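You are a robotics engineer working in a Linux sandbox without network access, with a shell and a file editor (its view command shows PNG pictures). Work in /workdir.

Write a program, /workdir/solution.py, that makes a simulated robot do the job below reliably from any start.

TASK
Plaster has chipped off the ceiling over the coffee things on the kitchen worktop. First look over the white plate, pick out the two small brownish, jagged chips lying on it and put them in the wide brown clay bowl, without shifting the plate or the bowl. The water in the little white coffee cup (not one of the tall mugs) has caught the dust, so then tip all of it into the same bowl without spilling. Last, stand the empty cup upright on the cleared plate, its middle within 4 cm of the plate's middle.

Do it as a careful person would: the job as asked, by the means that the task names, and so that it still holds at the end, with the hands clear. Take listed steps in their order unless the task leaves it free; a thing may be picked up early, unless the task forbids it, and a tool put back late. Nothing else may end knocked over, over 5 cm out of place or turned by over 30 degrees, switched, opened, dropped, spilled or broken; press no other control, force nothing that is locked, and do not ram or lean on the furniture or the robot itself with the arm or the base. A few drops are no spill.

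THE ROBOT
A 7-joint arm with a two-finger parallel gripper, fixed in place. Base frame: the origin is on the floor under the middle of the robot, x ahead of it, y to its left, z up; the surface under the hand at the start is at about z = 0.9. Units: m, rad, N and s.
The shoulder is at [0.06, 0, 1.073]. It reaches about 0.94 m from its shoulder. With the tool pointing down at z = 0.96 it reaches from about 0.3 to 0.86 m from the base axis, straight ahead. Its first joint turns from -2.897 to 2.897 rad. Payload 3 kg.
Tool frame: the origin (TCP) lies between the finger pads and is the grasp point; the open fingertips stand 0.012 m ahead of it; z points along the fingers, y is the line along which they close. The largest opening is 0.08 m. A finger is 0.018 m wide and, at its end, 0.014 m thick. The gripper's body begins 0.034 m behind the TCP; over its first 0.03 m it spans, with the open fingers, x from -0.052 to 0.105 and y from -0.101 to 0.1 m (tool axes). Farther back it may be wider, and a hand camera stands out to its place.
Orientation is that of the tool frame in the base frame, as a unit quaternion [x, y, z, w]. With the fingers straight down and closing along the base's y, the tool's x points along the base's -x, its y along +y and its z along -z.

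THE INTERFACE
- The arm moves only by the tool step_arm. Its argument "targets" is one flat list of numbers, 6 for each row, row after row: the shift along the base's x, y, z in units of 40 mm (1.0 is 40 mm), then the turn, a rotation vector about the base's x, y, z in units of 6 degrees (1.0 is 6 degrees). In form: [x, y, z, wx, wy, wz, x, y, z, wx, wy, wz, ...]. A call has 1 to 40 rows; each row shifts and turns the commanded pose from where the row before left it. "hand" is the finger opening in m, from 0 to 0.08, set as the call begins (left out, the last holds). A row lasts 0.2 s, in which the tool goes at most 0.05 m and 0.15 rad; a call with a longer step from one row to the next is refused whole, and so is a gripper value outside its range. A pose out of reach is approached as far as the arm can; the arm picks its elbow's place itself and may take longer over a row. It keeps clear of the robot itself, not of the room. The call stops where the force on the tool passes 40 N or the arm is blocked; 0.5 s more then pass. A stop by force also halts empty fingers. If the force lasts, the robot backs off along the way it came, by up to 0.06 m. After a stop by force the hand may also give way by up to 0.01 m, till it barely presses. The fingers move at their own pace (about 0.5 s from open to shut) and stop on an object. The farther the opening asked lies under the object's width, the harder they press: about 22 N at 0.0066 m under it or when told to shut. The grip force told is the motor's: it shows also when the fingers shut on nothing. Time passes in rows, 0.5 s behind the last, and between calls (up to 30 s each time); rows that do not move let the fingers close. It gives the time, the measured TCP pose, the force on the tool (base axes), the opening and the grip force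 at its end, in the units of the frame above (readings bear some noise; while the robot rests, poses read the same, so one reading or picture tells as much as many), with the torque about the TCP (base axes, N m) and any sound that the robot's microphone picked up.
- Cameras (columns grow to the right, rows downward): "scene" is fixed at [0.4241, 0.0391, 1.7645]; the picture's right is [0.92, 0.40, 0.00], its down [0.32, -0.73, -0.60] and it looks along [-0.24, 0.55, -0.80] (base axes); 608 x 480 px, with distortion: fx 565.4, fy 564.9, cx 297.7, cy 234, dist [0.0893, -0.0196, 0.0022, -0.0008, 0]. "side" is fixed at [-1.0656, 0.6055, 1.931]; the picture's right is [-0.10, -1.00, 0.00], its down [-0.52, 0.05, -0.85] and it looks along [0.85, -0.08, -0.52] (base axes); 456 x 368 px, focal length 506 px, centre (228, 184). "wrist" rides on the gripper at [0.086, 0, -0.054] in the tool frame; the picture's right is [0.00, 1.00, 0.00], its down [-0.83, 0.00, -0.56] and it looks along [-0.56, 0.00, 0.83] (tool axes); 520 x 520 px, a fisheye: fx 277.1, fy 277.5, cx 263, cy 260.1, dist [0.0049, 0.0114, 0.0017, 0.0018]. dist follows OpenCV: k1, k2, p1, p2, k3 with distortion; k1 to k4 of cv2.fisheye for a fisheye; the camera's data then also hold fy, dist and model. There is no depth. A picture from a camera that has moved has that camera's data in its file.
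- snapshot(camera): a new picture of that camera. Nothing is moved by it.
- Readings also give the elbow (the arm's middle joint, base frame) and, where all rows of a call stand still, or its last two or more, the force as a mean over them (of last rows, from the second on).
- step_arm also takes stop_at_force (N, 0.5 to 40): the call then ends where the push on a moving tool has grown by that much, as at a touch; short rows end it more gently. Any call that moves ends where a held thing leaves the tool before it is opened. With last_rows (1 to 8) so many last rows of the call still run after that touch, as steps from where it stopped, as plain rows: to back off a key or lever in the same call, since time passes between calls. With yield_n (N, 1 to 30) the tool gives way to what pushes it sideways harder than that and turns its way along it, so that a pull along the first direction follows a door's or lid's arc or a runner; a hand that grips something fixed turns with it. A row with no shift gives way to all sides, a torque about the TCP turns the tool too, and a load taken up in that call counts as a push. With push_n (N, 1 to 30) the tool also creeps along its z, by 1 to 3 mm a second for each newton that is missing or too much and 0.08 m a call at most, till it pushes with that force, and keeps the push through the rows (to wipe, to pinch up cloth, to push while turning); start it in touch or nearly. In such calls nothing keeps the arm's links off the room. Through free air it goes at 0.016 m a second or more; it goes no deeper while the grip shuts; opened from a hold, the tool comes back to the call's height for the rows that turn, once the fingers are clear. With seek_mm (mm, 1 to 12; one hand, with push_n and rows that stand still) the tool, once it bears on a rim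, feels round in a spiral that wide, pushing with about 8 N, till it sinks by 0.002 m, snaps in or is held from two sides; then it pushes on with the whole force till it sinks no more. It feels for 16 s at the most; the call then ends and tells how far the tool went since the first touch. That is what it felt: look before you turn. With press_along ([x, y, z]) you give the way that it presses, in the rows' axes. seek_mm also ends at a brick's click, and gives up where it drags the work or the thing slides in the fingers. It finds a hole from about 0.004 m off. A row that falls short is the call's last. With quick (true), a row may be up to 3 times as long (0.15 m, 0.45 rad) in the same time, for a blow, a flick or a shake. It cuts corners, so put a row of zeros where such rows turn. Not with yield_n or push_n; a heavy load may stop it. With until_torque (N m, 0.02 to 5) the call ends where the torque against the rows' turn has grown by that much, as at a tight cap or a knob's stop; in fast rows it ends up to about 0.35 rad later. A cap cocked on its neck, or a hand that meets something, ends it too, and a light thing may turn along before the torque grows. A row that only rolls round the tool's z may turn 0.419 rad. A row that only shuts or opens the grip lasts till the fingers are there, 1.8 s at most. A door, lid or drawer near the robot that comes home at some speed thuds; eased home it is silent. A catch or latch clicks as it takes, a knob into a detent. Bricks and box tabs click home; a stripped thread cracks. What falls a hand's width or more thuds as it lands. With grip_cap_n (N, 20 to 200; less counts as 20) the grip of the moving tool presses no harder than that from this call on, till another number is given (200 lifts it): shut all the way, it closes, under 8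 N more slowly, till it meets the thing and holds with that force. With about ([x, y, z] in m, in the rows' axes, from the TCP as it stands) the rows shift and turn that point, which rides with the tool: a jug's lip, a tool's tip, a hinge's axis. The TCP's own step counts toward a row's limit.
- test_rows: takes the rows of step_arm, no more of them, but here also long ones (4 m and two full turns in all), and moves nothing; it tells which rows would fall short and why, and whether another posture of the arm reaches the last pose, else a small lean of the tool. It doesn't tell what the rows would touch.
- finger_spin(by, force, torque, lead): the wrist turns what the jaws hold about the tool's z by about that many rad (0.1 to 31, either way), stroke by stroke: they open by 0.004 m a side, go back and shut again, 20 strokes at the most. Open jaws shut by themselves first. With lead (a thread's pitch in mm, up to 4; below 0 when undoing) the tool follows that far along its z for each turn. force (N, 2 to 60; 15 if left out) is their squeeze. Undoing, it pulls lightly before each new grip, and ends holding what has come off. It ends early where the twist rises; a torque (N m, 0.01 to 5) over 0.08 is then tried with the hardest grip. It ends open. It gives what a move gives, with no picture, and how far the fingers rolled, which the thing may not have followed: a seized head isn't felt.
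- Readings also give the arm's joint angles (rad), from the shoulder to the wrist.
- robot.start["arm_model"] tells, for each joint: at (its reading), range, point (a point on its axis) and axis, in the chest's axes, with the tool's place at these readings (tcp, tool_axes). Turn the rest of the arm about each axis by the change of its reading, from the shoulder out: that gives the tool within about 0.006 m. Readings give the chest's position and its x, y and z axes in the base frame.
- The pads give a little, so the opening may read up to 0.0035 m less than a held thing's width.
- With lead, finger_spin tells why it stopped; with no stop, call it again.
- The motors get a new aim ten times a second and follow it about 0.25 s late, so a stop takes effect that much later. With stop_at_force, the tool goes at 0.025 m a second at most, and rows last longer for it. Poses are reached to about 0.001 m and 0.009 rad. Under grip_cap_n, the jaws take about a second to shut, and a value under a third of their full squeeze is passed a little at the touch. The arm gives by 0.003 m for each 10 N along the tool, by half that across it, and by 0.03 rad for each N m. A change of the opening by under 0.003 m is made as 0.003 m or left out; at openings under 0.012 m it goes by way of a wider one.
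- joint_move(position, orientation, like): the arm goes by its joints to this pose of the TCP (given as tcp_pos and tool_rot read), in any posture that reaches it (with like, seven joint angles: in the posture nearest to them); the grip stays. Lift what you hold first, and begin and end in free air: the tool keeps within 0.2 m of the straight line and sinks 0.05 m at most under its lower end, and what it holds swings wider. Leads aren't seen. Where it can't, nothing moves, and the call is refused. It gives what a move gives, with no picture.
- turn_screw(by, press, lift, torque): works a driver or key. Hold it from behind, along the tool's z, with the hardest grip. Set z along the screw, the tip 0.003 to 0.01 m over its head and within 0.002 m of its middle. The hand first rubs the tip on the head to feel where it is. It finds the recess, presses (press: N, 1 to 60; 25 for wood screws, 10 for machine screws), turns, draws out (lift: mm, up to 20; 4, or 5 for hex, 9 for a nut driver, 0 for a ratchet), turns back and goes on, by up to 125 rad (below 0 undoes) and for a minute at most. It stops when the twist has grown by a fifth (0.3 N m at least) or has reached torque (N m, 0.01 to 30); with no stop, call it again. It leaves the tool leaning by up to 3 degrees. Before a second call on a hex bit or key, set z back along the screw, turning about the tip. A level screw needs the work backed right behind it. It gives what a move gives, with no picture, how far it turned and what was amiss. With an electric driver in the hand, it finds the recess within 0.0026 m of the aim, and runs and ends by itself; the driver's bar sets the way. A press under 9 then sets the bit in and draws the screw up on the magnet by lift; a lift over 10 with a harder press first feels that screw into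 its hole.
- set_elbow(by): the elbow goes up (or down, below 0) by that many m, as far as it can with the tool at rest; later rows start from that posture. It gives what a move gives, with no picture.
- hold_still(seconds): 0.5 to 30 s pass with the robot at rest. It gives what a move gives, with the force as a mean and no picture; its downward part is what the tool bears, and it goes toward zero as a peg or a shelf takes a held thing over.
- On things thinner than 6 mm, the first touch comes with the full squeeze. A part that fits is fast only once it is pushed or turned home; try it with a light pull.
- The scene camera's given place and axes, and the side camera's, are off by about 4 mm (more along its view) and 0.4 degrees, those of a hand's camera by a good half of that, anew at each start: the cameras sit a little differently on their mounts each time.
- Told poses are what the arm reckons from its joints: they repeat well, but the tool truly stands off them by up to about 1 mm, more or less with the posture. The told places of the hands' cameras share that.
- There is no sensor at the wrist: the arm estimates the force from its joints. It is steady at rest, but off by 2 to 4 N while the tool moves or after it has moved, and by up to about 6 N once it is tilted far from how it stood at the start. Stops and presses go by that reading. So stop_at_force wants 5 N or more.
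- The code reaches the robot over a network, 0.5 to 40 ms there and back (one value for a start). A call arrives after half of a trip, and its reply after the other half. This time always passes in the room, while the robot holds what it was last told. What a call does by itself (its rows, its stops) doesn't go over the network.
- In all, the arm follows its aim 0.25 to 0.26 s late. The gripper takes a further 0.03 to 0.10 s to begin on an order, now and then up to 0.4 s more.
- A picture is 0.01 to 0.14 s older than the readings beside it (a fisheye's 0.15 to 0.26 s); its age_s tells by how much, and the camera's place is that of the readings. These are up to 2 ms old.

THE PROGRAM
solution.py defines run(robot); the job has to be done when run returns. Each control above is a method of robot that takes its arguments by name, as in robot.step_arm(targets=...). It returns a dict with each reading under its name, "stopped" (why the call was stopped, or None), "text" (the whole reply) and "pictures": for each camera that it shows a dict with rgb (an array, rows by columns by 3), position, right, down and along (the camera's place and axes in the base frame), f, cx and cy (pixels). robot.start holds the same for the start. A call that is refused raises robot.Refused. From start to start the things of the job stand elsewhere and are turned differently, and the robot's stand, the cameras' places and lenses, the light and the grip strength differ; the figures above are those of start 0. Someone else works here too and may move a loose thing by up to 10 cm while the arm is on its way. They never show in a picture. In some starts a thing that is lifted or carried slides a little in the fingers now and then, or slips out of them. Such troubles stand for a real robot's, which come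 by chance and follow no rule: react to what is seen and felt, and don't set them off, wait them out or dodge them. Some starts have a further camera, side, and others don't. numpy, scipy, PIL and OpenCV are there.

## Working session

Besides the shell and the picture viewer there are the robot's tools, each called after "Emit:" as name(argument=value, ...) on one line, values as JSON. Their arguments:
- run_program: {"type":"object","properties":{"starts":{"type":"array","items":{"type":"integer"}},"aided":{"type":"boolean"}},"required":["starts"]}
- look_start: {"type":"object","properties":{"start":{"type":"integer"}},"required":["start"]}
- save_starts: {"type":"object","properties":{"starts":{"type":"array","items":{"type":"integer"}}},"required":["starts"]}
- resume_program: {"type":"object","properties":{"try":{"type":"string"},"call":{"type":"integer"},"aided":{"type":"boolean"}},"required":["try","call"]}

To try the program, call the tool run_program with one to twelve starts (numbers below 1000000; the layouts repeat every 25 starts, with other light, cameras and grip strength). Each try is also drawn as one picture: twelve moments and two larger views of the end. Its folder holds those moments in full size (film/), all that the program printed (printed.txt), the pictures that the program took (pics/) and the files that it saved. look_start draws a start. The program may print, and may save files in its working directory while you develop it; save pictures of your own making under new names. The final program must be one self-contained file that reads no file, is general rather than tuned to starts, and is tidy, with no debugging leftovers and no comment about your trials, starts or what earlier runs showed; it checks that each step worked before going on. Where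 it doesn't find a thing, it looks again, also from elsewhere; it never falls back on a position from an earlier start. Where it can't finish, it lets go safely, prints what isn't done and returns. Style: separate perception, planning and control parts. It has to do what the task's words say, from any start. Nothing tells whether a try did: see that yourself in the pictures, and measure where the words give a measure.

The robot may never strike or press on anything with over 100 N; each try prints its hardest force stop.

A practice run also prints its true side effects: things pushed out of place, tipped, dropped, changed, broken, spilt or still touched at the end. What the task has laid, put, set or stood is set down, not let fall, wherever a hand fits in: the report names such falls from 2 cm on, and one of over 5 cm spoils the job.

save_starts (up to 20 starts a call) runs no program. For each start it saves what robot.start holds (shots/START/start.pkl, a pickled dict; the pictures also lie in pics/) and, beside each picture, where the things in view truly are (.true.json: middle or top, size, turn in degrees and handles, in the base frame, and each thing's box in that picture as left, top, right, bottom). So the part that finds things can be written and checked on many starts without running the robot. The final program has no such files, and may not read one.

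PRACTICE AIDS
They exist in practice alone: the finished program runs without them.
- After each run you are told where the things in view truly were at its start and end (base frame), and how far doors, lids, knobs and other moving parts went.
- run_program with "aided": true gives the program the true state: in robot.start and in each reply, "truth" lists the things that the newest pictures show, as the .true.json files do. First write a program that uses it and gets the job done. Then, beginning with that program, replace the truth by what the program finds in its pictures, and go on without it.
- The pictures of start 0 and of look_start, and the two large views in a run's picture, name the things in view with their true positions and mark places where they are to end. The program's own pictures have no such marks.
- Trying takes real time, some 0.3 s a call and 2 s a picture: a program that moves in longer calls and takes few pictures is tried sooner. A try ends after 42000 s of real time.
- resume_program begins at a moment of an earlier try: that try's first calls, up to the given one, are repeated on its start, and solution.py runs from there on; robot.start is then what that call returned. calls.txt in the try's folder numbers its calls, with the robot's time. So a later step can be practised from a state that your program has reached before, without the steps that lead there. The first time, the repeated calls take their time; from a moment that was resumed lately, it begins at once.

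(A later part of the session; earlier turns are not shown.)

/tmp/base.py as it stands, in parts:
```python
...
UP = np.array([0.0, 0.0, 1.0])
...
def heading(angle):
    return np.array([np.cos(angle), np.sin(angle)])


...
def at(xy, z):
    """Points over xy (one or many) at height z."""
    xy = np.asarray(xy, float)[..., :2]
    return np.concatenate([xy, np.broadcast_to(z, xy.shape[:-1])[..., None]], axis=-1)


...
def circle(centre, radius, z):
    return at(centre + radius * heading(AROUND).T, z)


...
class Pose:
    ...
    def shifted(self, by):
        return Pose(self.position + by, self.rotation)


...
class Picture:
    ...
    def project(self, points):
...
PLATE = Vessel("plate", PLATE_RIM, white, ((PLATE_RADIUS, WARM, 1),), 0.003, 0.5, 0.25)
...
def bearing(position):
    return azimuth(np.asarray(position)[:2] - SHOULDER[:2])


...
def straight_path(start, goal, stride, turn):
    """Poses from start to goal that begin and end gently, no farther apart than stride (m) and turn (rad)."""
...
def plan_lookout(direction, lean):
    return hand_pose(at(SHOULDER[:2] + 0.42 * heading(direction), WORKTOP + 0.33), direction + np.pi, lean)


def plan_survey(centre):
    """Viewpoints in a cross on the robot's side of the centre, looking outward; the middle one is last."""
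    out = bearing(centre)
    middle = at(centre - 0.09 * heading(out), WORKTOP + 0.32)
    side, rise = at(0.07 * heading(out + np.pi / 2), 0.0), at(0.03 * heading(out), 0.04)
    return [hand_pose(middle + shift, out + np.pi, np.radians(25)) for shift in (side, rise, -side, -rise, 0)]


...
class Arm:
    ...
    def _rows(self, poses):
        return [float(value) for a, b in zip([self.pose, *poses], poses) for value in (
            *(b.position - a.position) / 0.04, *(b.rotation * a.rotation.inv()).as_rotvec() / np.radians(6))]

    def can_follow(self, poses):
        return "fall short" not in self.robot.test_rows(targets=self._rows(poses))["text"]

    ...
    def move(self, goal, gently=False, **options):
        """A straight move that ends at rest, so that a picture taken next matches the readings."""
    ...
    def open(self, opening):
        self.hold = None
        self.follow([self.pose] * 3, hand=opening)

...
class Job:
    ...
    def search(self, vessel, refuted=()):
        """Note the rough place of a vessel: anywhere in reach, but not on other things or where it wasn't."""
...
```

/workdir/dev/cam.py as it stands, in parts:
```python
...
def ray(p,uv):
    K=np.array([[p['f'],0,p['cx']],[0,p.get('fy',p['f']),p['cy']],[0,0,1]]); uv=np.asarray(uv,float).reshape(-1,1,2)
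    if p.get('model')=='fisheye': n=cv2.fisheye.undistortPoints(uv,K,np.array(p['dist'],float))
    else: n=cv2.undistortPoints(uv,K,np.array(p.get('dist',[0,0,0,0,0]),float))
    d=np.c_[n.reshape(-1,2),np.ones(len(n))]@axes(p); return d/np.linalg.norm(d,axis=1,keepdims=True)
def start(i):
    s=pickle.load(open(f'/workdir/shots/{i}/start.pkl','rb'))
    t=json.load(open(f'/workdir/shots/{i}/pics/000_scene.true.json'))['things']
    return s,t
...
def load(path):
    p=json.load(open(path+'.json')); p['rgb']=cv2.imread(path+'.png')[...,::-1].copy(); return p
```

View /workdir/runs/044_start522/film.png

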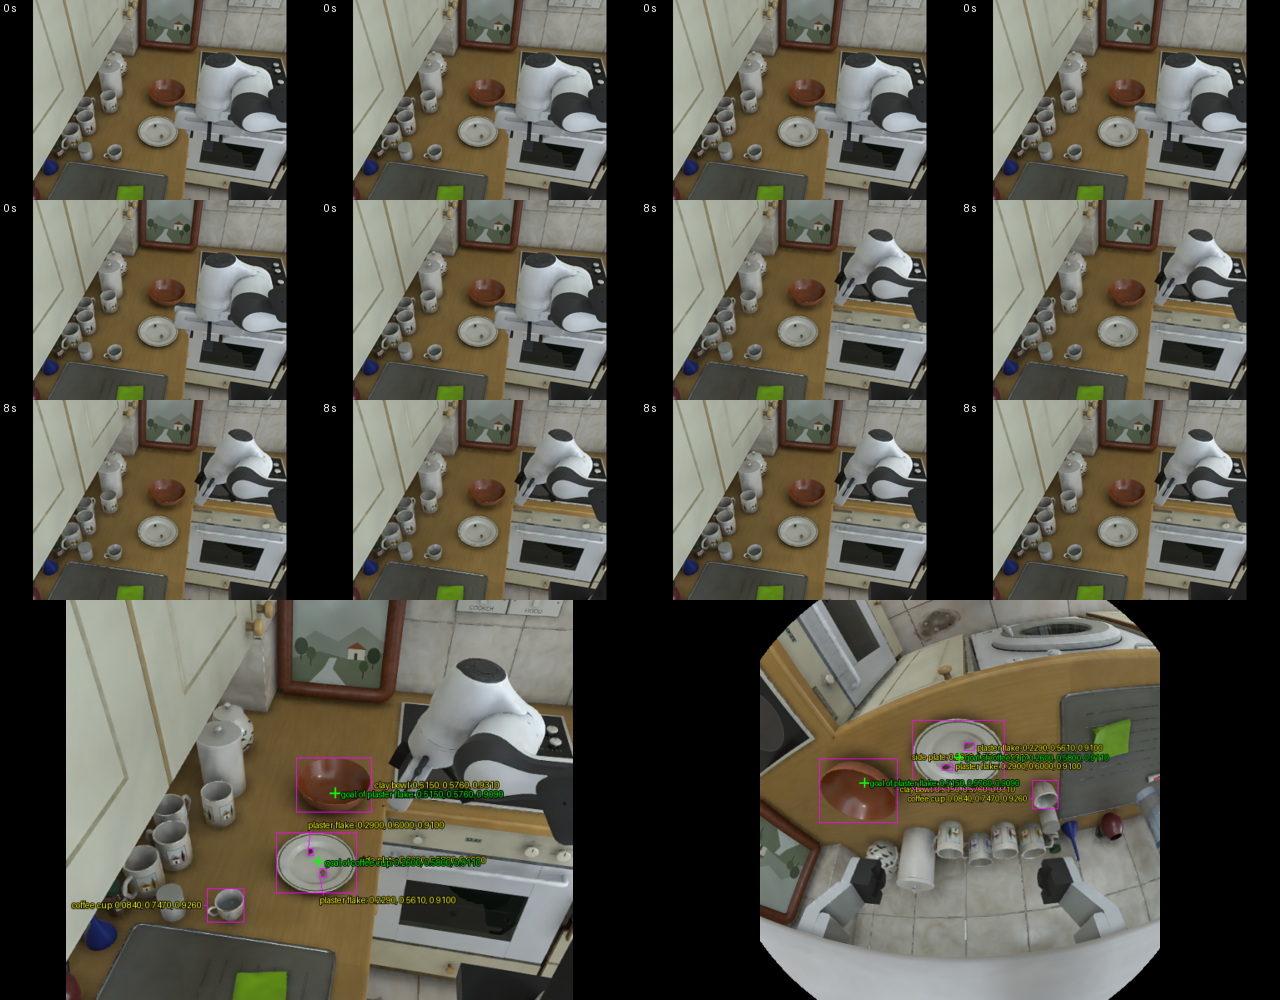

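```bash
cd /workdir; python3 - <<'EOF'
import pickle,numpy as np,json,glob
for s in range(40):
    try: d=pickle.load(open(f'shots/{s}/start.pkl','rb'))
    except Exception as e: print(s,e); continue
    print(s, d['tcp_pos'], d['joint angles'], d['elbow'])
EOF
grep -h "el \[" runs/044_start5*/log.txt | sed 's/.*el \[//; s/\].*//' | tr -d ',' | sort -n | head -5
```

```text
0 [-0.048, 0.3852, 1.2648] [1.438, -0.508, 0.297, 2.053, 0.143, 1.578, 1.702] [0.0249, -0.0811, 1.3883]
1 [0.037, 0.5031, 1.2916] [0.873, -0.187, 0.654, 1.663, 0.113, 1.627, 1.524] [0.0251, 0.0372, 1.3961]
2 [0.2404, 0.3377, 1.2661] [0.967, -0.532, 0.08, 2.091, 0.042, 1.58, 1.038] [0.0044, -0.07, 1.3868]
3 [0.4841, 0.1495, 1.3095] [0.264, -0.297, 0.061, 1.775, 0.017, 1.663, 0.323] [0.0459, 0.0011, 1.399]
4 [0.3582, 0.2806, 1.2948] [0.642, -0.429, 0.084, 1.934, 0.035, 1.637, 0.721] [0.01, -0.029, 1.394]
5 [0.4321, 0.2568, 1.2724] [0.546, -0.318, 0.047, 1.894, 0.014, 1.566, 0.592] [0.04, -0.0069, 1.399]
6 [0.3803, 0.201, 1.2793] [0.421, -0.539, 0.098, 2.063, 0.052, 1.614, 0.504] [-0.0271, -0.0304, 1.3861]
7 [0.161, 0.4577, 1.2997] [1.306, -0.246, 0.04, 1.752, 0.01, 1.635, 1.346] [0.0581, 0.003, 1.3999]
8 [-0.1145, 0.471, 1.2101] [1.131, -0.253, 0.702, 1.918, 0.164, 1.422, 1.791] [0.0041, 0.0061, 1.395]
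9 [0.2965, 0.4373, 1.3132] [1.065, -0.145, 0.009, 1.609, 0.002, 1.677, 1.073] [0.0768, 0.032, 1.398]
10 [0.202, 0.4251, 1.2304] [1.197, -0.347, 0.042, 2.03, 0.016, 1.463, 1.23] [0.0461, -0.0269, 1.398]
11 [-0.0931, 0.552, 1.2973] [1.955, 0.096, -0.124, 1.365, 0.01, 1.681, 1.833] [0.028, 0.1069, 1.3799]
12 [0.4933, 0.173, 1.2721] [0.339, -0.274, 0.035, 1.854, 0.009, 1.564, 0.372] [0.053, 0.001, 1.4001]
13 [0.2556, 0.3742, 1.3233] [1.014, -0.365, 0.058, 1.803, 0.021, 1.703, 1.07] [0.037, -0.0281, 1.3979]
14 [0.1303, 0.4481, 1.3319] [1.302, -0.26, 0.091, 1.679, 0.023, 1.723, 1.395] [0.0522, -0.0001, 1.399]
15 [0.4056, 0.0705, 1.2839] [0.038, -0.611, 0.108, 2.1, 0.063, 1.648, 0.131] [-0.0541, 0.005, 1.3791]
16 [0.3461, 0.4341, 1.2342] [0.97, -0.127, 0.017, 1.798, 0.002, 1.471, 0.986] [0.0821, 0.035, 1.3969]
17 [0.4147, 0.1768, 1.2564] [0.347, -0.496, 0.086, 2.089, 0.042, 1.55, 0.421] [-0.0159, -0.0199, 1.3898]
18 [0.4221, 0.3623, 1.3031] [0.771, -0.106, 0.012, 1.595, 0.002, 1.655, 0.785] [0.0937, 0.0341, 1.3961]
19 [0.4051, 0.1908, 1.264] [0.384, -0.499, 0.089, 2.073, 0.042, 1.566, 0.463] [-0.0161, -0.0231, 1.3898]
20 [-0.0602, 0.4776, 1.2438] [0.709, -0.382, 0.909, 1.85, 0.297, 1.536, 1.569] [-0.0359, 0.0032, 1.3848]
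21 [0.3073, 0.4409, 1.2746] [1.031, -0.152, 0.026, 1.719, 0.003, 1.574, 1.056] [0.076, 0.0298, 1.3981]
22 [0.2419, 0.481, 1.2509] [1.185, -0.14, 0.023, 1.768, 0.002, 1.51, 1.206] [0.072, 0.0359, 1.3969]
23 [0.483, 0.2292, 1.2719] [0.435, -0.23, 0.052, 1.808, 0.012, 1.564, 0.485] [0.066, 0.007, 1.3989]
24 [0.4718, 0.1548, 1.3245] [0.271, -0.311, 0.072, 1.749, 0.021, 1.703, 0.34] [0.0409, 0.001, 1.399]
25 [0.2084, 0.3685, 1.3011] [1.073, -0.463, 0.082, 1.946, 0.038, 1.656, 1.148] [0.0221, -0.0559, 1.3919]
26 [0.2747, 0.3547, 1.2721] [0.942, -0.431, 0.063, 1.997, 0.026, 1.578, 1.002] [0.022, -0.043, 1.394]
27 [0.5082, 0.1747, 1.3392] [0.293, -0.168, 0.068, 1.564, 0.01, 1.744, 0.363] [0.0861, 0.0141, 1.398]
28 [0.0109, 0.4892, 1.2785] [0.757, -0.284, 0.764, 1.749, 0.195, 1.6, 1.508] [-0.0021, 0.0201, 1.393]
29 [0.0909, 0.4032, 1.3268] [1.162, -0.429, 0.237, 1.834, 0.099, 1.724, 1.395] [0.019, -0.0459, 1.394]
30 [0.0547, 0.4632, 1.3219] [0.92, -0.29, 0.532, 1.686, 0.147, 1.707, 1.454] [0.013, 0.0081, 1.3961]
31 [-0.1338, 0.3632, 1.2522] [0.967, -0.707, 0.742, 2.039, 0.456, 1.655, 1.614] [-0.076, -0.0991, 1.3532]
32 [0.2809, 0.2467, 1.3276] [0.627, -0.63, 0.129, 1.993, 0.077, 1.773, 0.745] [-0.0431, -0.0621, 1.377]
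33 [0.1149, 0.3569, 1.3296] [1.299, -0.536, 0.077, 1.923, 0.04, 1.754, 1.374] [0.0301, -0.0852, 1.3868]
34 [0.3206, 0.2622, 1.2384] [0.677, -0.588, 0.079, 2.206, 0.045, 1.522, 0.744] [-0.0269, -0.0621, 1.3821]
35 [0.2192, 0.3182, 1.3022] [0.981, -0.581, 0.082, 2.033, 0.045, 1.689, 1.054] [-0.0041, -0.083, 1.3821]
36 [0.4154, 0.2461, 1.3129] [0.524, -0.346, 0.063, 1.812, 0.021, 1.676, 0.583] [0.0319, -0.01, 1.398]
37 [0.1746, 0.4035, 1.277] [1.227, -0.414, 0.051, 1.967, 0.021, 1.587, 1.274] [0.0389, -0.047, 1.3951]
38 [0.4332, 0.2186, 1.2955] [0.328, -0.363, 0.155, 1.869, 0.054, 1.634, 0.476] [0.022, -0.0002, 1.3971]
39 [0.2873, 0.4026, 1.2981] [1.005, -0.269, 0.044, 1.778, 0.01, 1.63, 1.045] [0.055, -0.002, 1.4001]
-0.158 -0.0569 1.3087
-0.1339 -0.043 1.332
-0.1301 -0.0451 1.3349
-0.1172 -0.0441 1.3442
-0.0989 -0.0332 1.3559
```

```bash
cd /workdir; python3 - <<'EOF'
import cv2,json,numpy as np
a=cv2.imread('runs/045_start522/pics/000_side.png'); b=cv2.imread('start0/pics/000_side.png')
print(open('runs/045_start522/pics/000_side.json').read()[:500]); print(open('runs/045_start522/pics/000_scene.json').read()[:300])
h=max(a.shape[0],b.shape[0]); 
cv2.imwrite('v/a.png',np.hstack([cv2.copyMakeBorder(x,0,h-x.shape[0],0,0,0) for x in (a,b)]))
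EOF
```

```text
{"position": [0.6603, -0.0629, 1.5312], "right": [0.8402, 0.5422, 0.0], "down": [0.287, -0.4446, -0.8485], "along": [-0.4601, 0.7129, -0.5292], "f": 427.9, "cx": 228.0, "cy": 184.0, "age_s": 0.11}
{"position": [-0.5931, 0.4457, 1.8915], "right": [0.1674, -0.9859, 0.0], "down": [-0.6547, -0.1112, -0.7477], "along": [0.7371, 0.1252, -0.664], "f": 647.7, "cx": 297.7, "cy": 234.0, "fy": 647.1, "dist": [0.0893, -0.0196, 0.0022, -0.0008, 0], "model": "radial", "age_s": 0.106}
```

View /workdir/v/a.png

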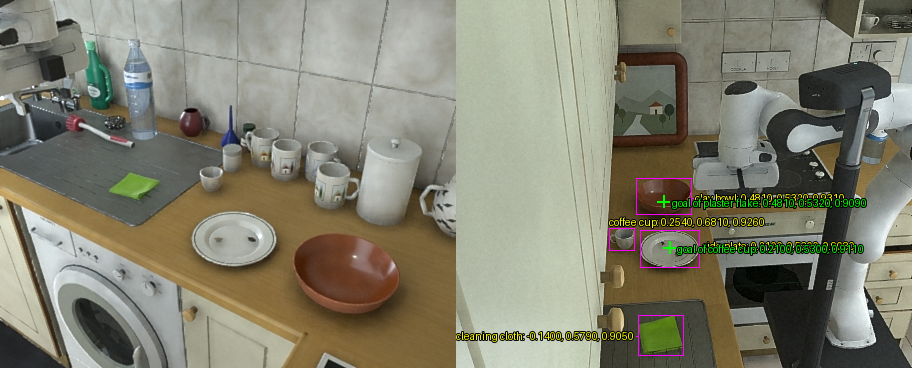

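```bash
cd /workdir; cat /tmp/base.py - > solution.py <<'EOF'

def run(robot):
    job = Job(robot); arm = job.arm
    plate = job.search(PLATE)
    now = arm.pose
    def test(name, goals, stride=0.045, turn=0.13):
        path = []; a = now
        for g in goals:
            path += straight_path(a, g, stride, turn); a = g
        t = robot.test_rows(targets=arm._rows(path[:40]))['text']
        print(name, len(path), t.replace('would fall short', 'X').replace("the arm would meet the robot's body", 'BODY').replace('another posture of the arm reaches the last pose', 'other')[:110] if 'fall short' in t else 'ok')
    print(robot.start['tcp_pos'], robot.start['elbow'])
    goal = plan_survey(plate)[0]
    test('direct', [goal])
    test('gently', [goal], 0.022, 0.11)
    test('mid', [plan_survey(plate)[-1]])
    test('other', [plan_survey(plate)[2]])
    test('down', [now.shifted(-0.06 * UP), goal])
    test('out', [now.shifted(at(0.06 * heading(bearing(now.position)), 0.0)), goal])
    test('shift', [Pose(goal.position, now.rotation), goal])
    test('lookout', [plan_lookout(bearing(plate), 0.3), goal])
EOF
```

```text
(no output)
```

Emit:
run_program(starts=[522,31,8,20,33], aided=true)

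```text
start 522: the program ran to its end; ended at 0 s after 9 calls; force stops 0; side effects: none; picture: runs/046_start522/film.png
truly, at the start (base frame, m): plaster flake middle [0.229, 0.561, 0.91], turned 0.0 degrees; clay bowl middle [0.515, 0.576, 0.931], turned 88.0 degrees; plaster flake middle [0.29, 0.6, 0.91], turned 1.0 degrees; coffee cup middle [0.084, 0.747, 0.926], turned 122.0 degrees; side plate middle [0.26, 0.58, 0.908], turned 0.0 degrees; cleaning cloth middle [-0.09, 0.629, 0.905], its own corners [[-0.134, 0.575, 0.903], [-0.129, 0.573, 0.905], [-0.127, 0.574, 0.906], [-0.132, 0.577, 0.909]], 27% lying open
truly, at the end (base frame, m): plaster flake middle [0.229, 0.561, 0.91], turned 0.0 degrees; clay bowl middle [0.515, 0.576, 0.931], turned 88.0 degrees; plaster flake middle [0.29, 0.6, 0.91], turned 1.0 degrees; coffee cup middle [0.084, 0.747, 0.926], turned 122.0 degrees; side plate middle [0.26, 0.58, 0.908], turned 0.0 degrees; cleaning cloth middle [-0.09, 0.629, 0.905], its own corners [[-0.134, 0.575, 0.903], [-0.129, 0.573, 0.905], [-0.127, 0.574, 0.906], [-0.132, 0.577, 0.909]], 27% lying open
[-0.0242, 0.3829, 1.2475] [-0.0161, -0.09, 1.3781]
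direct 16 X: row 2, 3, 4, 5, 6, 7, 8, 9, 10, 11, 12 (row 2: BODY; short by 0.006 m and 0.035 rad; other)
gently 19 X: row 3, 4, 5, 6, 7, 8, 9, 10, 11, 12, 13, 14 (row 3: BODY; short by 0.008 m and 0.052 rad; other)
mid 16 X: row 2, 3, 4, 5, 6, 7, 8 (row 2: BODY; short by 0.007 m and 0.035 rad; other)
other 16 X: row 2, 3, 4, 5, 6 (row 2: BODY; short by 0.008 m and 0.035 rad; other)
down 19 ok
out 19 X: row 1, 2, 3, 6 (row 1: BODY; short by 0.015 m and 0.0 rad; other)
shift 24 X: row 1, 2, 3, 4, 5, 6, 7, 8 (row 1: BODY; short by 0.009 m and 0.0 rad; other)
lookout 20 ok

start 31: the program ran to its end; ended at 0 s after 9 calls; force stops 0; side effects: none; picture: runs/046_start31/film.png
truly, at the start (base frame, m): plaster flake middle [0.129, 0.561, 0.91], turned 0.0 degrees; clay bowl middle [0.438, 0.618, 0.931], turned -99.0 degrees; plaster flake middle [0.19, 0.6, 0.91], turned 1.0 degrees; coffee cup middle [-0.013, 0.516, 0.926], turned 125.0 degrees; side plate middle [0.16, 0.58, 0.908], turned 0.0 degrees; cleaning cloth middle [-0.19, 0.629, 0.905], its own corners [[-0.234, 0.575, 0.903], [-0.229, 0.573, 0.905], [-0.227, 0.574, 0.906], [-0.232, 0.577, 0.909]], 27% lying open
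truly, at the end (base frame, m): plaster flake middle [0.129, 0.561, 0.91], turned 0.0 degrees; clay bowl middle [0.438, 0.618, 0.931], turned -99.0 degrees; plaster flake middle [0.19, 0.6, 0.91], turned 1.0 degrees; coffee cup middle [-0.013, 0.516, 0.926], turned 125.0 degrees; side plate middle [0.16, 0.58, 0.908], turned 0.0 degrees; cleaning cloth middle [-0.19, 0.629, 0.905], its own corners [[-0.234, 0.575, 0.903], [-0.229, 0.573, 0.905], [-0.227, 0.574, 0.906], [-0.232, 0.577, 0.909]], 27% lying open
[-0.1338, 0.3632, 1.2522] [-0.076, -0.0991, 1.3532]
direct 17 X: row 10, 11, 12, 13, 14, 15, 16 (row 10: BODY; short by 0.022 m and 0.122 rad; other)
gently 21 X: row 12, 13, 14, 15, 16, 17, 18, 19, 20 (row 12: BODY; short by 0.018 m and 0.105 rad; other)
mid 17 X: row 8, 9, 10, 11, 12, 13, 14, 15, 16 (row 8: BODY; short by 0.022 m and 0.105 rad; other)
other 17 X: row 6, 7, 8, 9, 10, 11, 12, 13, 14, 15, 16, 17 (row 6: BODY; short by 0.007 m and 0.035 rad; other)
down 20 X: row 11, 14, 15, 16, 17, 18, 19 (row 11: BODY; short by 0.011 m and 0.07 rad; other)
out 20 X: row 13, 14, 15, 16, 17, 18, 19 (row 13: BODY; short by 0.02 m and 0.105 rad; other)
shift 26 X: row 4, 5, 6, 7, 8, 9 (row 4: BODY; short by 0.03 m and 0.0 rad; other)
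lookout 21 X: row 7, 8, 9, 10, 11, 12, 13, 14, 15, 16 (row 7: BODY; short by 0.021 m and 0.105 rad; other)

start 8: the program ran to its end; ended at 0 s after 9 calls; force stops 0; side effects: none; picture: runs/046_start8/film.png
truly, at the start (base frame, m): plaster flake middle [0.229, 0.561, 0.91], turned 0.0 degrees; clay bowl middle [0.545, 0.536, 0.931], turned -106.0 degrees; plaster flake middle [0.29, 0.6, 0.91], turned 1.0 degrees; coffee cup middle [0.177, 0.76, 0.926], turned 108.0 degrees; side plate middle [0.26, 0.58, 0.908], turned 0.0 degrees; cleaning cloth middle [-0.09, 0.629, 0.905], its own corners [[-0.134, 0.575, 0.903], [-0.129, 0.573, 0.905], [-0.127, 0.574, 0.906], [-0.132, 0.577, 0.909]], 27% lying open
truly, at the end (base frame, m): plaster flake middle [0.229, 0.561, 0.91], turned 0.0 degrees; clay bowl middle [0.545, 0.536, 0.931], turned -106.0 degrees; plaster flake middle [0.29, 0.6, 0.91], turned 1.0 degrees; coffee cup middle [0.177, 0.76, 0.926], turned 108.0 degrees; side plate middle [0.26, 0.58, 0.908], turned 0.0 degrees; cleaning cloth middle [-0.09, 0.629, 0.905], its own corners [[-0.134, 0.575, 0.903], [-0.129, 0.573, 0.905], [-0.127, 0.574, 0.906], [-0.132, 0.577, 0.909]], 27% lying open
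[-0.1145, 0.471, 1.2101] [0.0041, 0.0061, 1.395]
direct 16 ok
gently 19 ok
mid 16 ok
other 16 ok
down 19 ok
out 18 ok
shift 26 ok
lookout 20 ok

start 20: the program ran to its end; ended at 0 s after 9 calls; force stops 0; side effects: none; picture: runs/046_start20/film.png
truly, at the start (base frame, m): plaster flake middle [0.179, 0.461, 0.91], turned 0.0 degrees; clay bowl middle [0.487, 0.517, 0.931], turned 68.0 degrees; plaster flake middle [0.24, 0.5, 0.91], turned 1.0 degrees; coffee cup middle [0.049, 0.454, 0.926], turned -164.0 degrees; side plate middle [0.21, 0.48, 0.908], turned 0.0 degrees; cleaning cloth middle [-0.14, 0.529, 0.905], its own corners [[-0.184, 0.475, 0.903], [-0.179, 0.473, 0.905], [-0.177, 0.474, 0.906], [-0.182, 0.477, 0.909]], 27% lying open; cream pot middle [0.025, 0.765, 0.933], turned 0.0 degrees
truly, at the end (base frame, m): plaster flake middle [0.179, 0.461, 0.91], turned 0.0 degrees; clay bowl middle [0.487, 0.517, 0.931], turned 68.0 degrees; plaster flake middle [0.24, 0.5, 0.91], turned 1.0 degrees; coffee cup middle [0.049, 0.454, 0.926], turned -164.0 degrees; side plate middle [0.21, 0.48, 0.908], turned 0.0 degrees; cleaning cloth middle [-0.14, 0.529, 0.905], its own corners [[-0.184, 0.475, 0.903], [-0.179, 0.473, 0.905], [-0.177, 0.474, 0.906], [-0.182, 0.477, 0.909]], 27% lying open; cream pot middle [0.025, 0.765, 0.933], turned 0.0 degrees
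[-0.0602, 0.4776, 1.2438] [-0.0359, 0.0032, 1.3848]
direct 16 ok
gently 19 ok
mid 16 ok
other 16 ok
down 19 ok
out 18 ok
shift 23 ok
lookout 18 ok

start 33: the program ran to its end; ended at 0 s after 9 calls; force stops 0; side effects: none; picture: runs/046_start33/film.png
truly, at the start (base frame, m): plaster flake middle [0.229, 0.561, 0.91], turned 0.0 degrees; clay bowl middle [0.545, 0.536, 0.931], turned -106.0 degrees; plaster flake middle [0.29, 0.6, 0.91], turned 1.0 degrees; coffee cup middle [0.177, 0.76, 0.926], turned 108.0 degrees; side plate middle [0.26, 0.58, 0.908], turned 0.0 degrees
truly, at the end (base frame, m): plaster flake middle [0.229, 0.561, 0.91], turned 0.0 degrees; clay bowl middle [0.545, 0.536, 0.931], turned -106.0 degrees; plaster flake middle [0.29, 0.6, 0.91], turned 1.0 degrees; coffee cup middle [0.177, 0.76, 0.926], turned 108.0 degrees; side plate middle [0.26, 0.58, 0.908], turned 0.0 degrees
[0.1149, 0.3569, 1.3296] [0.0301, -0.0852, 1.3868]
direct 16 ok
gently 18 ok
mid 16 ok
other 16 ok
down 19 ok
out 18 ok
shift 23 ok
lookout 20 ok
```

```bash
cd /workdir; cat dev/cam.py | head -40; python3 - <<'EOF'
import sys; sys.path.insert(0,'dev')
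import pickle,numpy as np,cv2
src=open('/tmp/base.py').read(); ns={}; exec(src,ns)
out=[]
for s in range(40):
    d=pickle.load(open(f'shots/{s}/start.pkl','rb'))
    for cam in ('scene','side'):
        if cam in d['pictures']:
            p=ns['Picture'](d['pictures'][cam]); uv=p.project(np.array([[-0.15,0.1,1.5]]))[0]
            h,w=p.layers.shape[:2]
            if 30<uv[0]<w-30 and 30<uv[1]<h-30: out.append((s,cam,np.round(p.position,2)))
for o in out: print(o)
EOF
```

```text
import numpy as np, cv2, pickle, json
def axes(p): return np.array([p['right'],p['down'],p['along']],float)
def project(p,P):
    P=np.asarray(P,float); c=(P-np.asarray(p['position']))@axes(p).T
    x,y,z=c[...,0],c[...,1],c[...,2]; d=p.get('dist'); fy=p.get('fy',p['f'])
    if p.get('model')=='fisheye':
        r=np.hypot(x,y)+1e-12; t=np.arctan2(r,z); t2=t*t
        s=t*(1+t2*(d[0]+t2*(d[1]+t2*(d[2]+t2*d[3]))))/r; u,v=x*s,y*s
    else:
        u,v=x/z,y/z
        if d is not None:
            r2=u*u+v*v; k=1+r2*(d[0]+r2*(d[1]+r2*d[4]))
            u,v=u*k+2*d[2]*u*v+d[3]*(r2+2*u*u), v*k+d[2]*(r2+2*v*v)+2*d[3]*u*v
    return np.stack([p['f']*u+p['cx'],fy*v+p['cy']],-1)
def ray(p,uv):
    K=np.array([[p['f'],0,p['cx']],[0,p.get('fy',p['f']),p['cy']],[0,0,1]]); uv=np.asarray(uv,float).reshape(-1,1,2)
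    if p.get('model')=='fisheye': n=cv2.fisheye.undistortPoints(uv,K,np.array(p['dist'],float))
    else: n=cv2.undistortPoints(uv,K,np.array(p.get('dist',[0,0,0,0,0]),float))
    d=np.c_[n.reshape(-1,2),np.ones(len(n))]@axes(p); return d/np.linalg.norm(d,axis=1,keepdims=True)
def start(i):
    s=pickle.load(open(f'/workdir/shots/{i}/start.pkl','rb'))
    t=json.load(open(f'/workdir/shots/{i}/pics/000_scene.true.json'))['things']
    return s,t
def kitchen(t):
    pl=[a for a in t if a['name']=='side plate'][0]; a=np.radians(pl['yaw'])
    R=np.array([[np.cos(a),-np.sin(a),0],[np.sin(a),np.cos(a),0],[0,0,1]]); o=np.array([*pl['centre'][:2],0])
    return R,o
def ortho(p,z,x0,x1,y0,y1,res,R=np.eye(3),o=np.zeros(3)):
    X,Y=np.meshgrid(np.arange(x0,x1,res),np.arange(y1,y0,-res))
    uv=project(p,np.stack([X,Y,np.full_like(X,z)],-1)@R.T+o).astype(np.float32)
    return cv2.remap(p['rgb'],uv[...,0],uv[...,1],cv2.INTER_CUBIC)
def load(path):
    p=json.load(open(path+'.json')); p['rgb']=cv2.imread(path+'.png')[...,::-1].copy(); return p
(5, 'scene', array([-0.98,  0.6 ,  1.95]))
(6, 'side', array([-0.85,  0.56,  2.33]))
(8, 'side', array([-0.86,  0.39,  2.25]))
(9, 'side', array([-0.73,  0.25,  2.17]))
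(13, 'side', array([-1.04,  0.22,  2.05]))
(14, 'scene', array([-0.66,  0.26,  1.88]))
(15, 'side', array([-0.78,  0.62,  2.  ]))
(17, 'side', array([-1.17,  0.38,  1.95]))
(26, 'side', array([-0.96,  0.29,  2.16]))
(28, 'side', array([-0.95,  0.36,  2.08]))
(29, 'scene', array([-0.75,  0.61,  2.32]))
(32, 'side', array([-0.82,  0.31,  2.3 ]))
(34, 'side', array([-0.63,  0.21,  2.25]))
(36, 'side', array([-1.1 ,  0.2 ,  1.92]))
(38, 'side', array([-0.86,  0.24,  2.25]))
(39, 'side', array([-0.83,  0.6 ,  2.26]))
```

```bash
cd /workdir; python3 - <<'EOF'
import sys; sys.path.insert(0,'dev')
import pickle,numpy as np,cv2
from cam import *
ims=[]
for s,cam in ((5,'scene'),(13,'side'),(15,'side'),(36,'side')):
    d=pickle.load(open(f'shots/{s}/start.pkl','rb')); p=d['pictures'][cam]
    im=np.ascontiguousarray(p['rgb'][...,::-1])
    for P,c in (([-0.15,0.1,1.5],(0,0,255)),([0.06,0,1.073],(0,255,0)),(d['elbow'],(255,0,0)),([-0.15,0.1,1.0],(0,255,255))):
        cv2.circle(im,tuple(int(x) for x in project(p,P)),4,c,-1)
    o=np.zeros((480,608,3),np.uint8); o[:im.shape[0],:im.shape[1]]=im; ims.append(o)
cv2.imwrite('v/a.png',np.vstack([np.hstack(ims[:2]),np.hstack(ims[2:])[:380]]))
EOF
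```

```text
(no output)
```

View /workdir/v/a.png

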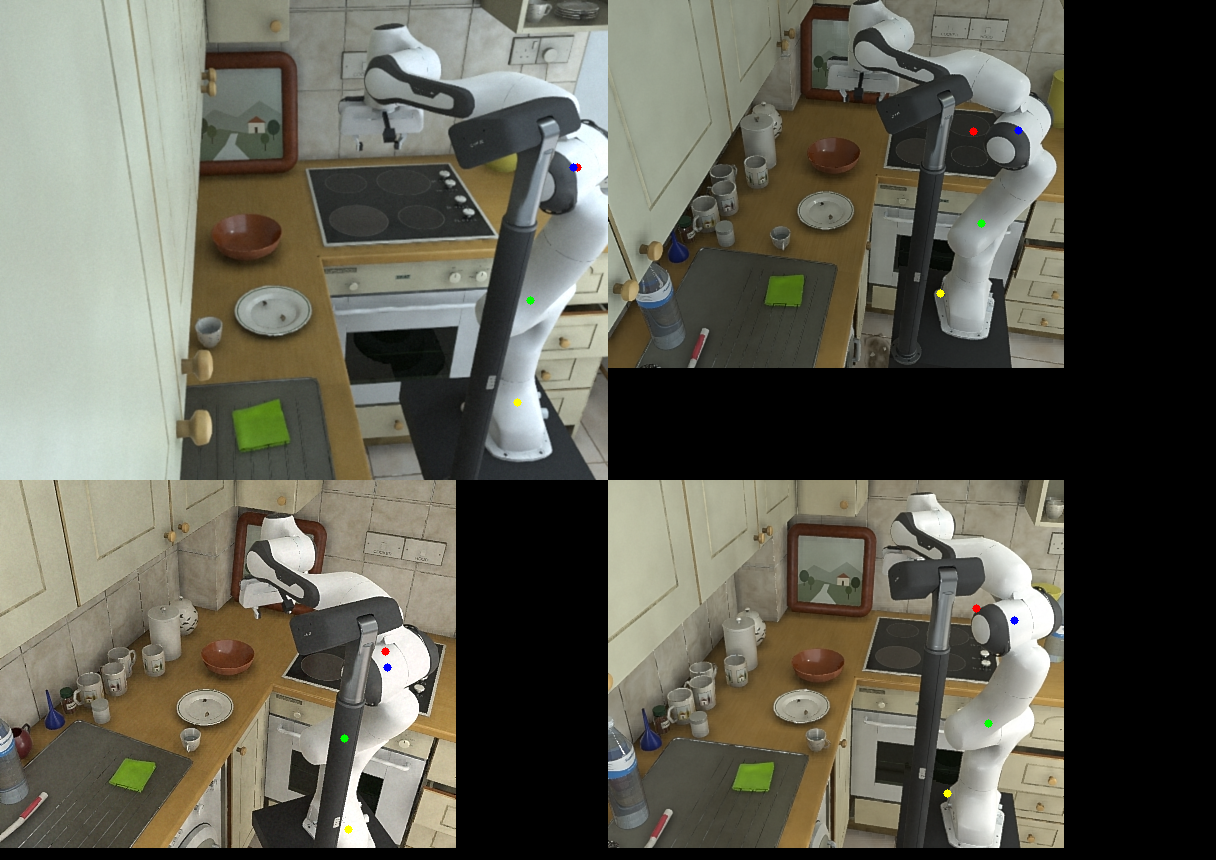

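```bash
cd /workdir; python3 - <<'EOF'
import sys; sys.path.insert(0,'dev')
import pickle,numpy as np,cv2
from cam import *
def tri(obs):
    A=np.zeros((3,3));b=np.zeros(3);R=[]
    for s,cam,uv in obs:
        p=pickle.load(open(f'shots/{s}/start.pkl','rb'))['pictures'][cam]; d=ray(p,uv)[0]; M=np.eye(3)-np.outer(d,d); A+=M; b+=M@p['position']; R.append((M,np.array(p['position'])))
    x=np.linalg.solve(A,b); return x.round(3),[round(float(np.linalg.norm(M@(x-o))),3) for M,o in R]
print('head',tri([(5,'scene',(513,130)),(13,'side',(317,103)),(15,'side',(346,144)),(36,'side',(328,98))]))
print('label',tri([(5,'scene',(490,382)),(13,'side',(309,277)),(15,'side',(336,342)),(36,'side',(314,293))]))
print('neck',tri([(5,'scene',(548,125)),(13,'side',(340,97)),(15,'side',(368,140)),(36,'side',(342,90))]))
EOF
cat dev/kin.py | head -60
```

```text
head (array([-0.14 ,  0.193,  1.558]), [0.011, 0.012, 0.012, 0.01])
label (array([-0.181,  0.169,  1.088]), [0.008, 0.003, 0.007, 0.002])
neck (array([-0.16 ,  0.161,  1.578]), [0.005, 0.001, 0.004, 0.002])
import numpy as np
from scipy.spatial.transform import Rotation as Rot
class Kin:
    def __init__(s,st):
        m=st['arm_model']; s.q0=np.array(m['at']); s.lim=np.array(m['range']); c=np.array(st['chest position'])
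        s.pt=np.array(m['point'])+c; s.ax=np.array(m['axis']); s.ax/=np.linalg.norm(s.ax,axis=1,keepdims=True)
        s.tcp=np.array(m['tcp'])+c; s.R0=Rot.from_matrix(np.array(m['tool_axes']).T).as_matrix()
    def fk(s,q):
        R=np.eye(3);t=np.zeros(3);P=[];A=[]
        Rs=Rot.from_rotvec(s.ax*(q-s.q0)[:,None]).as_matrix()
        for i in range(7):
            P.append(R@s.pt[i]+t);A.append(R@s.ax[i])
            t=t+R@(s.pt[i]-Rs[i]@s.pt[i]);R=R@Rs[i]
        return R@s.tcp+t,R@s.R0,np.array(P),np.array(A)
    def ik(s,q,p,R,n=12,k=0.0):
        q=q.copy()
        for _ in range(n):
            x,Rx,P,A=s.fk(q); J=np.vstack([np.cross(A,x-P).T,A.T*0.3])
            e=np.r_[p-x,Rot.from_matrix(R@Rx.T).as_rotvec()*0.3]
            Ji=J.T@np.linalg.inv(J@J.T+1e-4*np.eye(6))
            u=(q-s.lim.mean(1))/(np.ptp(s.lim,axis=1)/2)
            q=np.clip(q+np.clip(Ji@e-(np.eye(7)-Ji@J)@(k*u**5),-.3,.3),s.lim[:,0],s.lim[:,1])
        return q,np.linalg.norm(e)
```

Emit:
save_starts(starts=[40,41,42,43,44,45,46,47,48,49,50,51,52,53,54,55,56,57,58,59])

```text
shots/40: start.pkl, pics/000_scene.true.json, pics/000_wrist.true.json, pics/000_side.true.json
shots/41: start.pkl, pics/000_scene.true.json, pics/000_wrist.true.json, pics/000_side.true.json
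shots/42: start.pkl, pics/000_scene.true.json, pics/000_wrist.true.json, pics/000_side.true.json
shots/43: start.pkl, pics/000_scene.true.json, pics/000_wrist.true.json, pics/000_side.true.json
shots/44: start.pkl, pics/000_scene.true.json, pics/000_wrist.true.json, pics/000_side.true.json
shots/45: start.pkl, pics/000_scene.true.json, pics/000_wrist.true.json, pics/000_side.true.json
shots/46: start.pkl, pics/000_scene.true.json, pics/000_wrist.true.json, pics/000_side.true.json
shots/47: start.pkl, pics/000_scene.true.json, pics/000_wrist.true.json, pics/000_side.true.json
shots/48: start.pkl, pics/000_scene.true.json, pics/000_wrist.true.json, pics/000_side.true.json
shots/49: start.pkl, pics/000_scene.true.json, pics/000_wrist.true.json, pics/000_side.true.json
shots/50: start.pkl, pics/000_scene.true.json, pics/000_wrist.true.json, pics/000_side.true.json
shots/51: start.pkl, pics/000_scene.true.json, pics/000_wrist.true.json, pics/000_side.true.json
shots/52: start.pkl, pics/000_scene.true.json, pics/000_wrist.true.json, pics/000_side.true.json
shots/53: start.pkl, pics/000_scene.true.json, pics/000_wrist.true.json, pics/000_side.true.json
shots/54: start.pkl, pics/000_scene.true.json, pics/000_wrist.true.json, pics/000_side.true.json
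shots/55: start.pkl, pics/000_scene.true.json, pics/000_wrist.true.json, pics/000_side.true.json
shots/56: start.pkl, pics/000_scene.true.json, pics/000_wrist.true.json, pics/000_side.true.json
shots/57: start.pkl, pics/000_scene.true.json, pics/000_wrist.true.json, pics/000_side.true.json
shots/58: start.pkl, pics/000_scene.true.json, pics/000_wrist.true.json, pics/000_side.true.json
shots/59: start.pkl, pics/000_scene.true.json, pics/000_wrist.true.json, pics/000_side.true.json
```

Emit:
save_starts(starts=[60,61,62,63,64,65,66,67,68,69,70,71,72,73,74,75,76,77,78,79])

```text
shots/60: start.pkl, pics/000_scene.true.json, pics/000_wrist.true.json, pics/000_side.true.json
shots/61: start.pkl, pics/000_scene.true.json, pics/000_wrist.true.json, pics/000_side.true.json
shots/62: start.pkl, pics/000_scene.true.json, pics/000_wrist.true.json, pics/000_side.true.json
shots/63: start.pkl, pics/000_scene.true.json, pics/000_wrist.true.json, pics/000_side.true.json
shots/64: start.pkl, pics/000_scene.true.json, pics/000_wrist.true.json, pics/000_side.true.json
shots/65: start.pkl, pics/000_scene.true.json, pics/000_wrist.true.json, pics/000_side.true.json
shots/66: start.pkl, pics/000_scene.true.json, pics/000_wrist.true.json, pics/000_side.true.json
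shots/67: start.pkl, pics/000_scene.true.json, pics/000_wrist.true.json, pics/000_side.true.json
shots/68: start.pkl, pics/000_scene.true.json, pics/000_wrist.true.json, pics/000_side.true.json
shots/69: start.pkl, pics/000_scene.true.json, pics/000_wrist.true.json, pics/000_side.true.json
shots/70: start.pkl, pics/000_scene.true.json, pics/000_wrist.true.json, pics/000_side.true.json
shots/71: start.pkl, pics/000_scene.true.json, pics/000_wrist.true.json, pics/000_side.true.json
shots/72: start.pkl, pics/000_scene.true.json, pics/000_wrist.true.json, pics/000_side.true.json
shots/73: start.pkl, pics/000_scene.true.json, pics/000_wrist.true.json, pics/000_side.true.json
shots/74: start.pkl, pics/000_scene.true.json, pics/000_wrist.true.json, pics/000_side.true.json
shots/75: start.pkl, pics/000_scene.true.json, pics/000_wrist.true.json, pics/000_side.true.json
shots/76: start.pkl, pics/000_scene.true.json, pics/000_wrist.true.json, pics/000_side.true.json
shots/77: start.pkl, pics/000_scene.true.json, pics/000_wrist.true.json, pics/000_side.true.json
shots/78: start.pkl, pics/000_scene.true.json, pics/000_wrist.true.json, pics/000_side.true.json
shots/79: start.pkl, pics/000_scene.true.json, pics/000_wrist.true.json, pics/000_side.true.json
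```

Emit:
save_starts(starts=[80,81,82,83,84,85,86,87,88,89,90,91,92,93,94,95,96,97,98,99])

```text
shots/80: start.pkl, pics/000_scene.true.json, pics/000_wrist.true.json, pics/000_side.true.json
shots/81: start.pkl, pics/000_scene.true.json, pics/000_wrist.true.json, pics/000_side.true.json
shots/82: start.pkl, pics/000_scene.true.json, pics/000_wrist.true.json, pics/000_side.true.json
shots/83: start.pkl, pics/000_scene.true.json, pics/000_wrist.true.json, pics/000_side.true.json
shots/84: start.pkl, pics/000_scene.true.json, pics/000_wrist.true.json, pics/000_side.true.json
shots/85: start.pkl, pics/000_scene.true.json, pics/000_wrist.true.json, pics/000_side.true.json
shots/86: start.pkl, pics/000_scene.true.json, pics/000_wrist.true.json, pics/000_side.true.json
shots/87: start.pkl, pics/000_scene.true.json, pics/000_wrist.true.json, pics/000_side.true.json
shots/88: start.pkl, pics/000_scene.true.json, pics/000_wrist.true.json, pics/000_side.true.json
shots/89: start.pkl, pics/000_scene.true.json, pics/000_wrist.true.json, pics/000_side.true.json
shots/90: start.pkl, pics/000_scene.true.json, pics/000_wrist.true.json, pics/000_side.true.json
shots/91: start.pkl, pics/000_scene.true.json, pics/000_wrist.true.json, pics/000_side.true.json
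shots/92: start.pkl, pics/000_scene.true.json, pics/000_wrist.true.json, pics/000_side.true.json
shots/93: start.pkl, pics/000_scene.true.json, pics/000_wrist.true.json, pics/000_side.true.json
shots/94: start.pkl, pics/000_scene.true.json, pics/000_wrist.true.json, pics/000_side.true.json
shots/95: start.pkl, pics/000_scene.true.json, pics/000_wrist.true.json, pics/000_side.true.json
shots/96: start.pkl, pics/000_scene.true.json, pics/000_wrist.true.json, pics/000_side.true.json
shots/97: start.pkl, pics/000_scene.true.json, pics/000_wrist.true.json, pics/000_side.true.json
shots/98: start.pkl, pics/000_scene.true.json, pics/000_wrist.true.json, pics/000_side.true.json
shots/99: start.pkl, pics/000_scene.true.json, pics/000_wrist.true.json, pics/000_side.true.json
```

```bash
cd /workdir; python3 - <<'EOF'
import pickle,numpy as np,json,glob
T=[]
for s in range(100):
    d=pickle.load(open(f'shots/{s}/start.pkl','rb')); T.append(d['tcp_pos'])
    if d['tcp_pos'][0]<0.07 or np.hypot(d['tcp_pos'][0]-0.06,d['tcp_pos'][1])<0.34: print(s, d['tcp_pos'], d['joint angles'], d['elbow'])
print(np.min(T,0),np.max(T,0))
EOF
```

```text
0 [-0.048, 0.3852, 1.2648] [1.438, -0.508, 0.297, 2.053, 0.143, 1.578, 1.702] [0.0249, -0.0811, 1.3883]
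1 [0.037, 0.5031, 1.2916] [0.873, -0.187, 0.654, 1.663, 0.113, 1.627, 1.524] [0.0251, 0.0372, 1.3961]
8 [-0.1145, 0.471, 1.2101] [1.131, -0.253, 0.702, 1.918, 0.164, 1.422, 1.791] [0.0041, 0.0061, 1.395]
11 [-0.0931, 0.552, 1.2973] [1.955, 0.096, -0.124, 1.365, 0.01, 1.681, 1.833] [0.028, 0.1069, 1.3799]
20 [-0.0602, 0.4776, 1.2438] [0.709, -0.382, 0.909, 1.85, 0.297, 1.536, 1.569] [-0.0359, 0.0032, 1.3848]
28 [0.0109, 0.4892, 1.2785] [0.757, -0.284, 0.764, 1.749, 0.195, 1.6, 1.508] [-0.0021, 0.0201, 1.393]
30 [0.0547, 0.4632, 1.3219] [0.92, -0.29, 0.532, 1.686, 0.147, 1.707, 1.454] [0.013, 0.0081, 1.3961]
31 [-0.1338, 0.3632, 1.2522] [0.967, -0.707, 0.742, 2.039, 0.456, 1.655, 1.614] [-0.076, -0.0991, 1.3532]
32 [0.2809, 0.2467, 1.3276] [0.627, -0.63, 0.129, 1.993, 0.077, 1.773, 0.745] [-0.0431, -0.0621, 1.377]
41 [-0.1818, 0.5111, 1.2114] [2.004, 0.01, 0.01, 1.696, 0.0, 1.435, 2.011] [0.023, 0.077, 1.3878]
42 [0.0004, 0.4851, 1.3288] [1.333, -0.164, 0.314, 1.58, 0.051, 1.717, 1.651] [0.0408, 0.0309, 1.398]
43 [-0.0388, 0.4836, 1.2543] [0.869, -0.297, 0.763, 1.82, 0.204, 1.538, 1.604] [-0.007, 0.01, 1.3929]
44 [0.0443, 0.4266, 1.2789] [0.927, -0.464, 0.508, 1.937, 0.218, 1.616, 1.398] [-0.018, -0.0379, 1.3879]
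45 [0.0246, 0.4994, 1.3072] [0.782, -0.201, 0.747, 1.618, 0.136, 1.67, 1.532] [0.0179, 0.0371, 1.395]
46 [-0.1437, 0.463, 1.2664] [1.497, -0.173, 0.436, 1.744, 0.072, 1.555, 1.927] [0.027, 0.0221, 1.3969]
47 [0.0174, 0.5233, 1.3174] [1.429, -0.047, 0.215, 1.485, 0.009, 1.705, 1.644] [0.0521, 0.0671, 1.392]
55 [-0.0808, 0.4393, 1.2113] [1.286, -0.365, 0.497, 2.044, 0.173, 1.422, 1.731] [0.0101, -0.0321, 1.394]
56 [-0.1521, 0.4608, 1.2498] [1.613, -0.173, 0.351, 1.794, 0.059, 1.51, 1.955] [0.031, 0.021, 1.398]
57 [-0.0965, 0.5, 1.2722] [0.925, -0.154, 0.864, 1.66, 0.115, 1.58, 1.784] [0.0129, 0.0419, 1.393]
60 [0.2878, 0.248, 1.2511] [0.703, -0.682, 0.082, 2.236, 0.052, 1.585, 0.768] [-0.0482, -0.0821, 1.3702]
62 [-0.1295, 0.3725, 1.2106] [0.761, -0.859, 0.86, 2.121, 0.614, 1.651, 1.466] [-0.1309, -0.095, 1.32]
68 [0.0343, 0.46, 1.3237] [1.112, -0.278, 0.415, 1.689, 0.112, 1.705, 1.525] [0.0241, 0.0021, 1.3981]
69 [0.0632, 0.3716, 1.2624] [1.117, -0.604, 0.309, 2.126, 0.173, 1.597, 1.381] [-0.013, -0.092, 1.3781]
71 [0.0298, 0.4774, 1.302] [0.887, -0.276, 0.616, 1.712, 0.159, 1.655, 1.499] [0.0101, 0.0139, 1.395]
76 [-0.0911, 0.5522, 1.296] [1.951, 0.094, -0.122, 1.37, 0.012, 1.679, 1.831] [0.0279, 0.1071, 1.38]
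78 [-0.1099, 0.4726, 1.2675] [1.152, -0.22, 0.667, 1.752, 0.136, 1.564, 1.805] [0.0111, 0.0161, 1.3958]
81 [0.0173, 0.5091, 1.2395] [0.716, -0.239, 0.826, 1.808, 0.176, 1.499, 1.513] [0.0051, 0.0319, 1.393]
82 [-0.0817, 0.5537, 1.314] [1.997, 0.115, -0.195, 1.295, 0.023, 1.731, 1.808] [0.0259, 0.1129, 1.3781]
89 [-0.0159, 0.4595, 1.257] [0.752, -0.44, 0.77, 1.894, 0.3, 1.569, 1.473] [-0.0381, -0.0131, 1.3839]
93 [-0.0118, 0.5384, 1.3002] [-0.044, -0.436, 1.379, 1.466, 0.436, 1.747, 1.398] [-0.0562, 0.0861, 1.366]
95 [-0.0809, 0.4076, 1.211] [1.482, -0.436, 0.342, 2.129, 0.143, 1.426, 1.773] [0.0269, -0.0599, 1.3919]
[-0.1818 -0.0868  1.2101] [0.5301 0.5537 1.3392]
```

```bash
cd /workdir; cat /tmp/base.py - > solution.py <<'EOF'

def run(robot):
    job = Job(robot); arm = job.arm
    plate = job.search(PLATE)
    def ok(goal): return arm.can_follow(straight_path(arm.pose, goal, 0.045, 0.13))
    def go(name, goal):
        free = ok(goal)
        try: arm.move(goal); r = 'ok'
        except Trouble: r = 'FAIL'
        print(name, free, r, np.round(arm.reading['joint angles'][:3], 2), end='; ')
    poses = plan_survey(plate)
    print('direct', ok(poses[0]), end='; ')
    go('down', Pose(at(arm.pose.position, 1.08), arm.pose.rotation))
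    go('across', Pose(at(poses[0].position, 1.08), poses[0].rotation))
    print('up?', ok(poses[0]), end='; ')
    arm.reading = robot.set_elbow(by=0.1)
    print('elbow', np.round(arm.reading['joint angles'][:3], 2), end='; ')
    for k, pose in enumerate(poses[:2]): go(k, pose)
    print()
EOF
```

```text
(no output)
```

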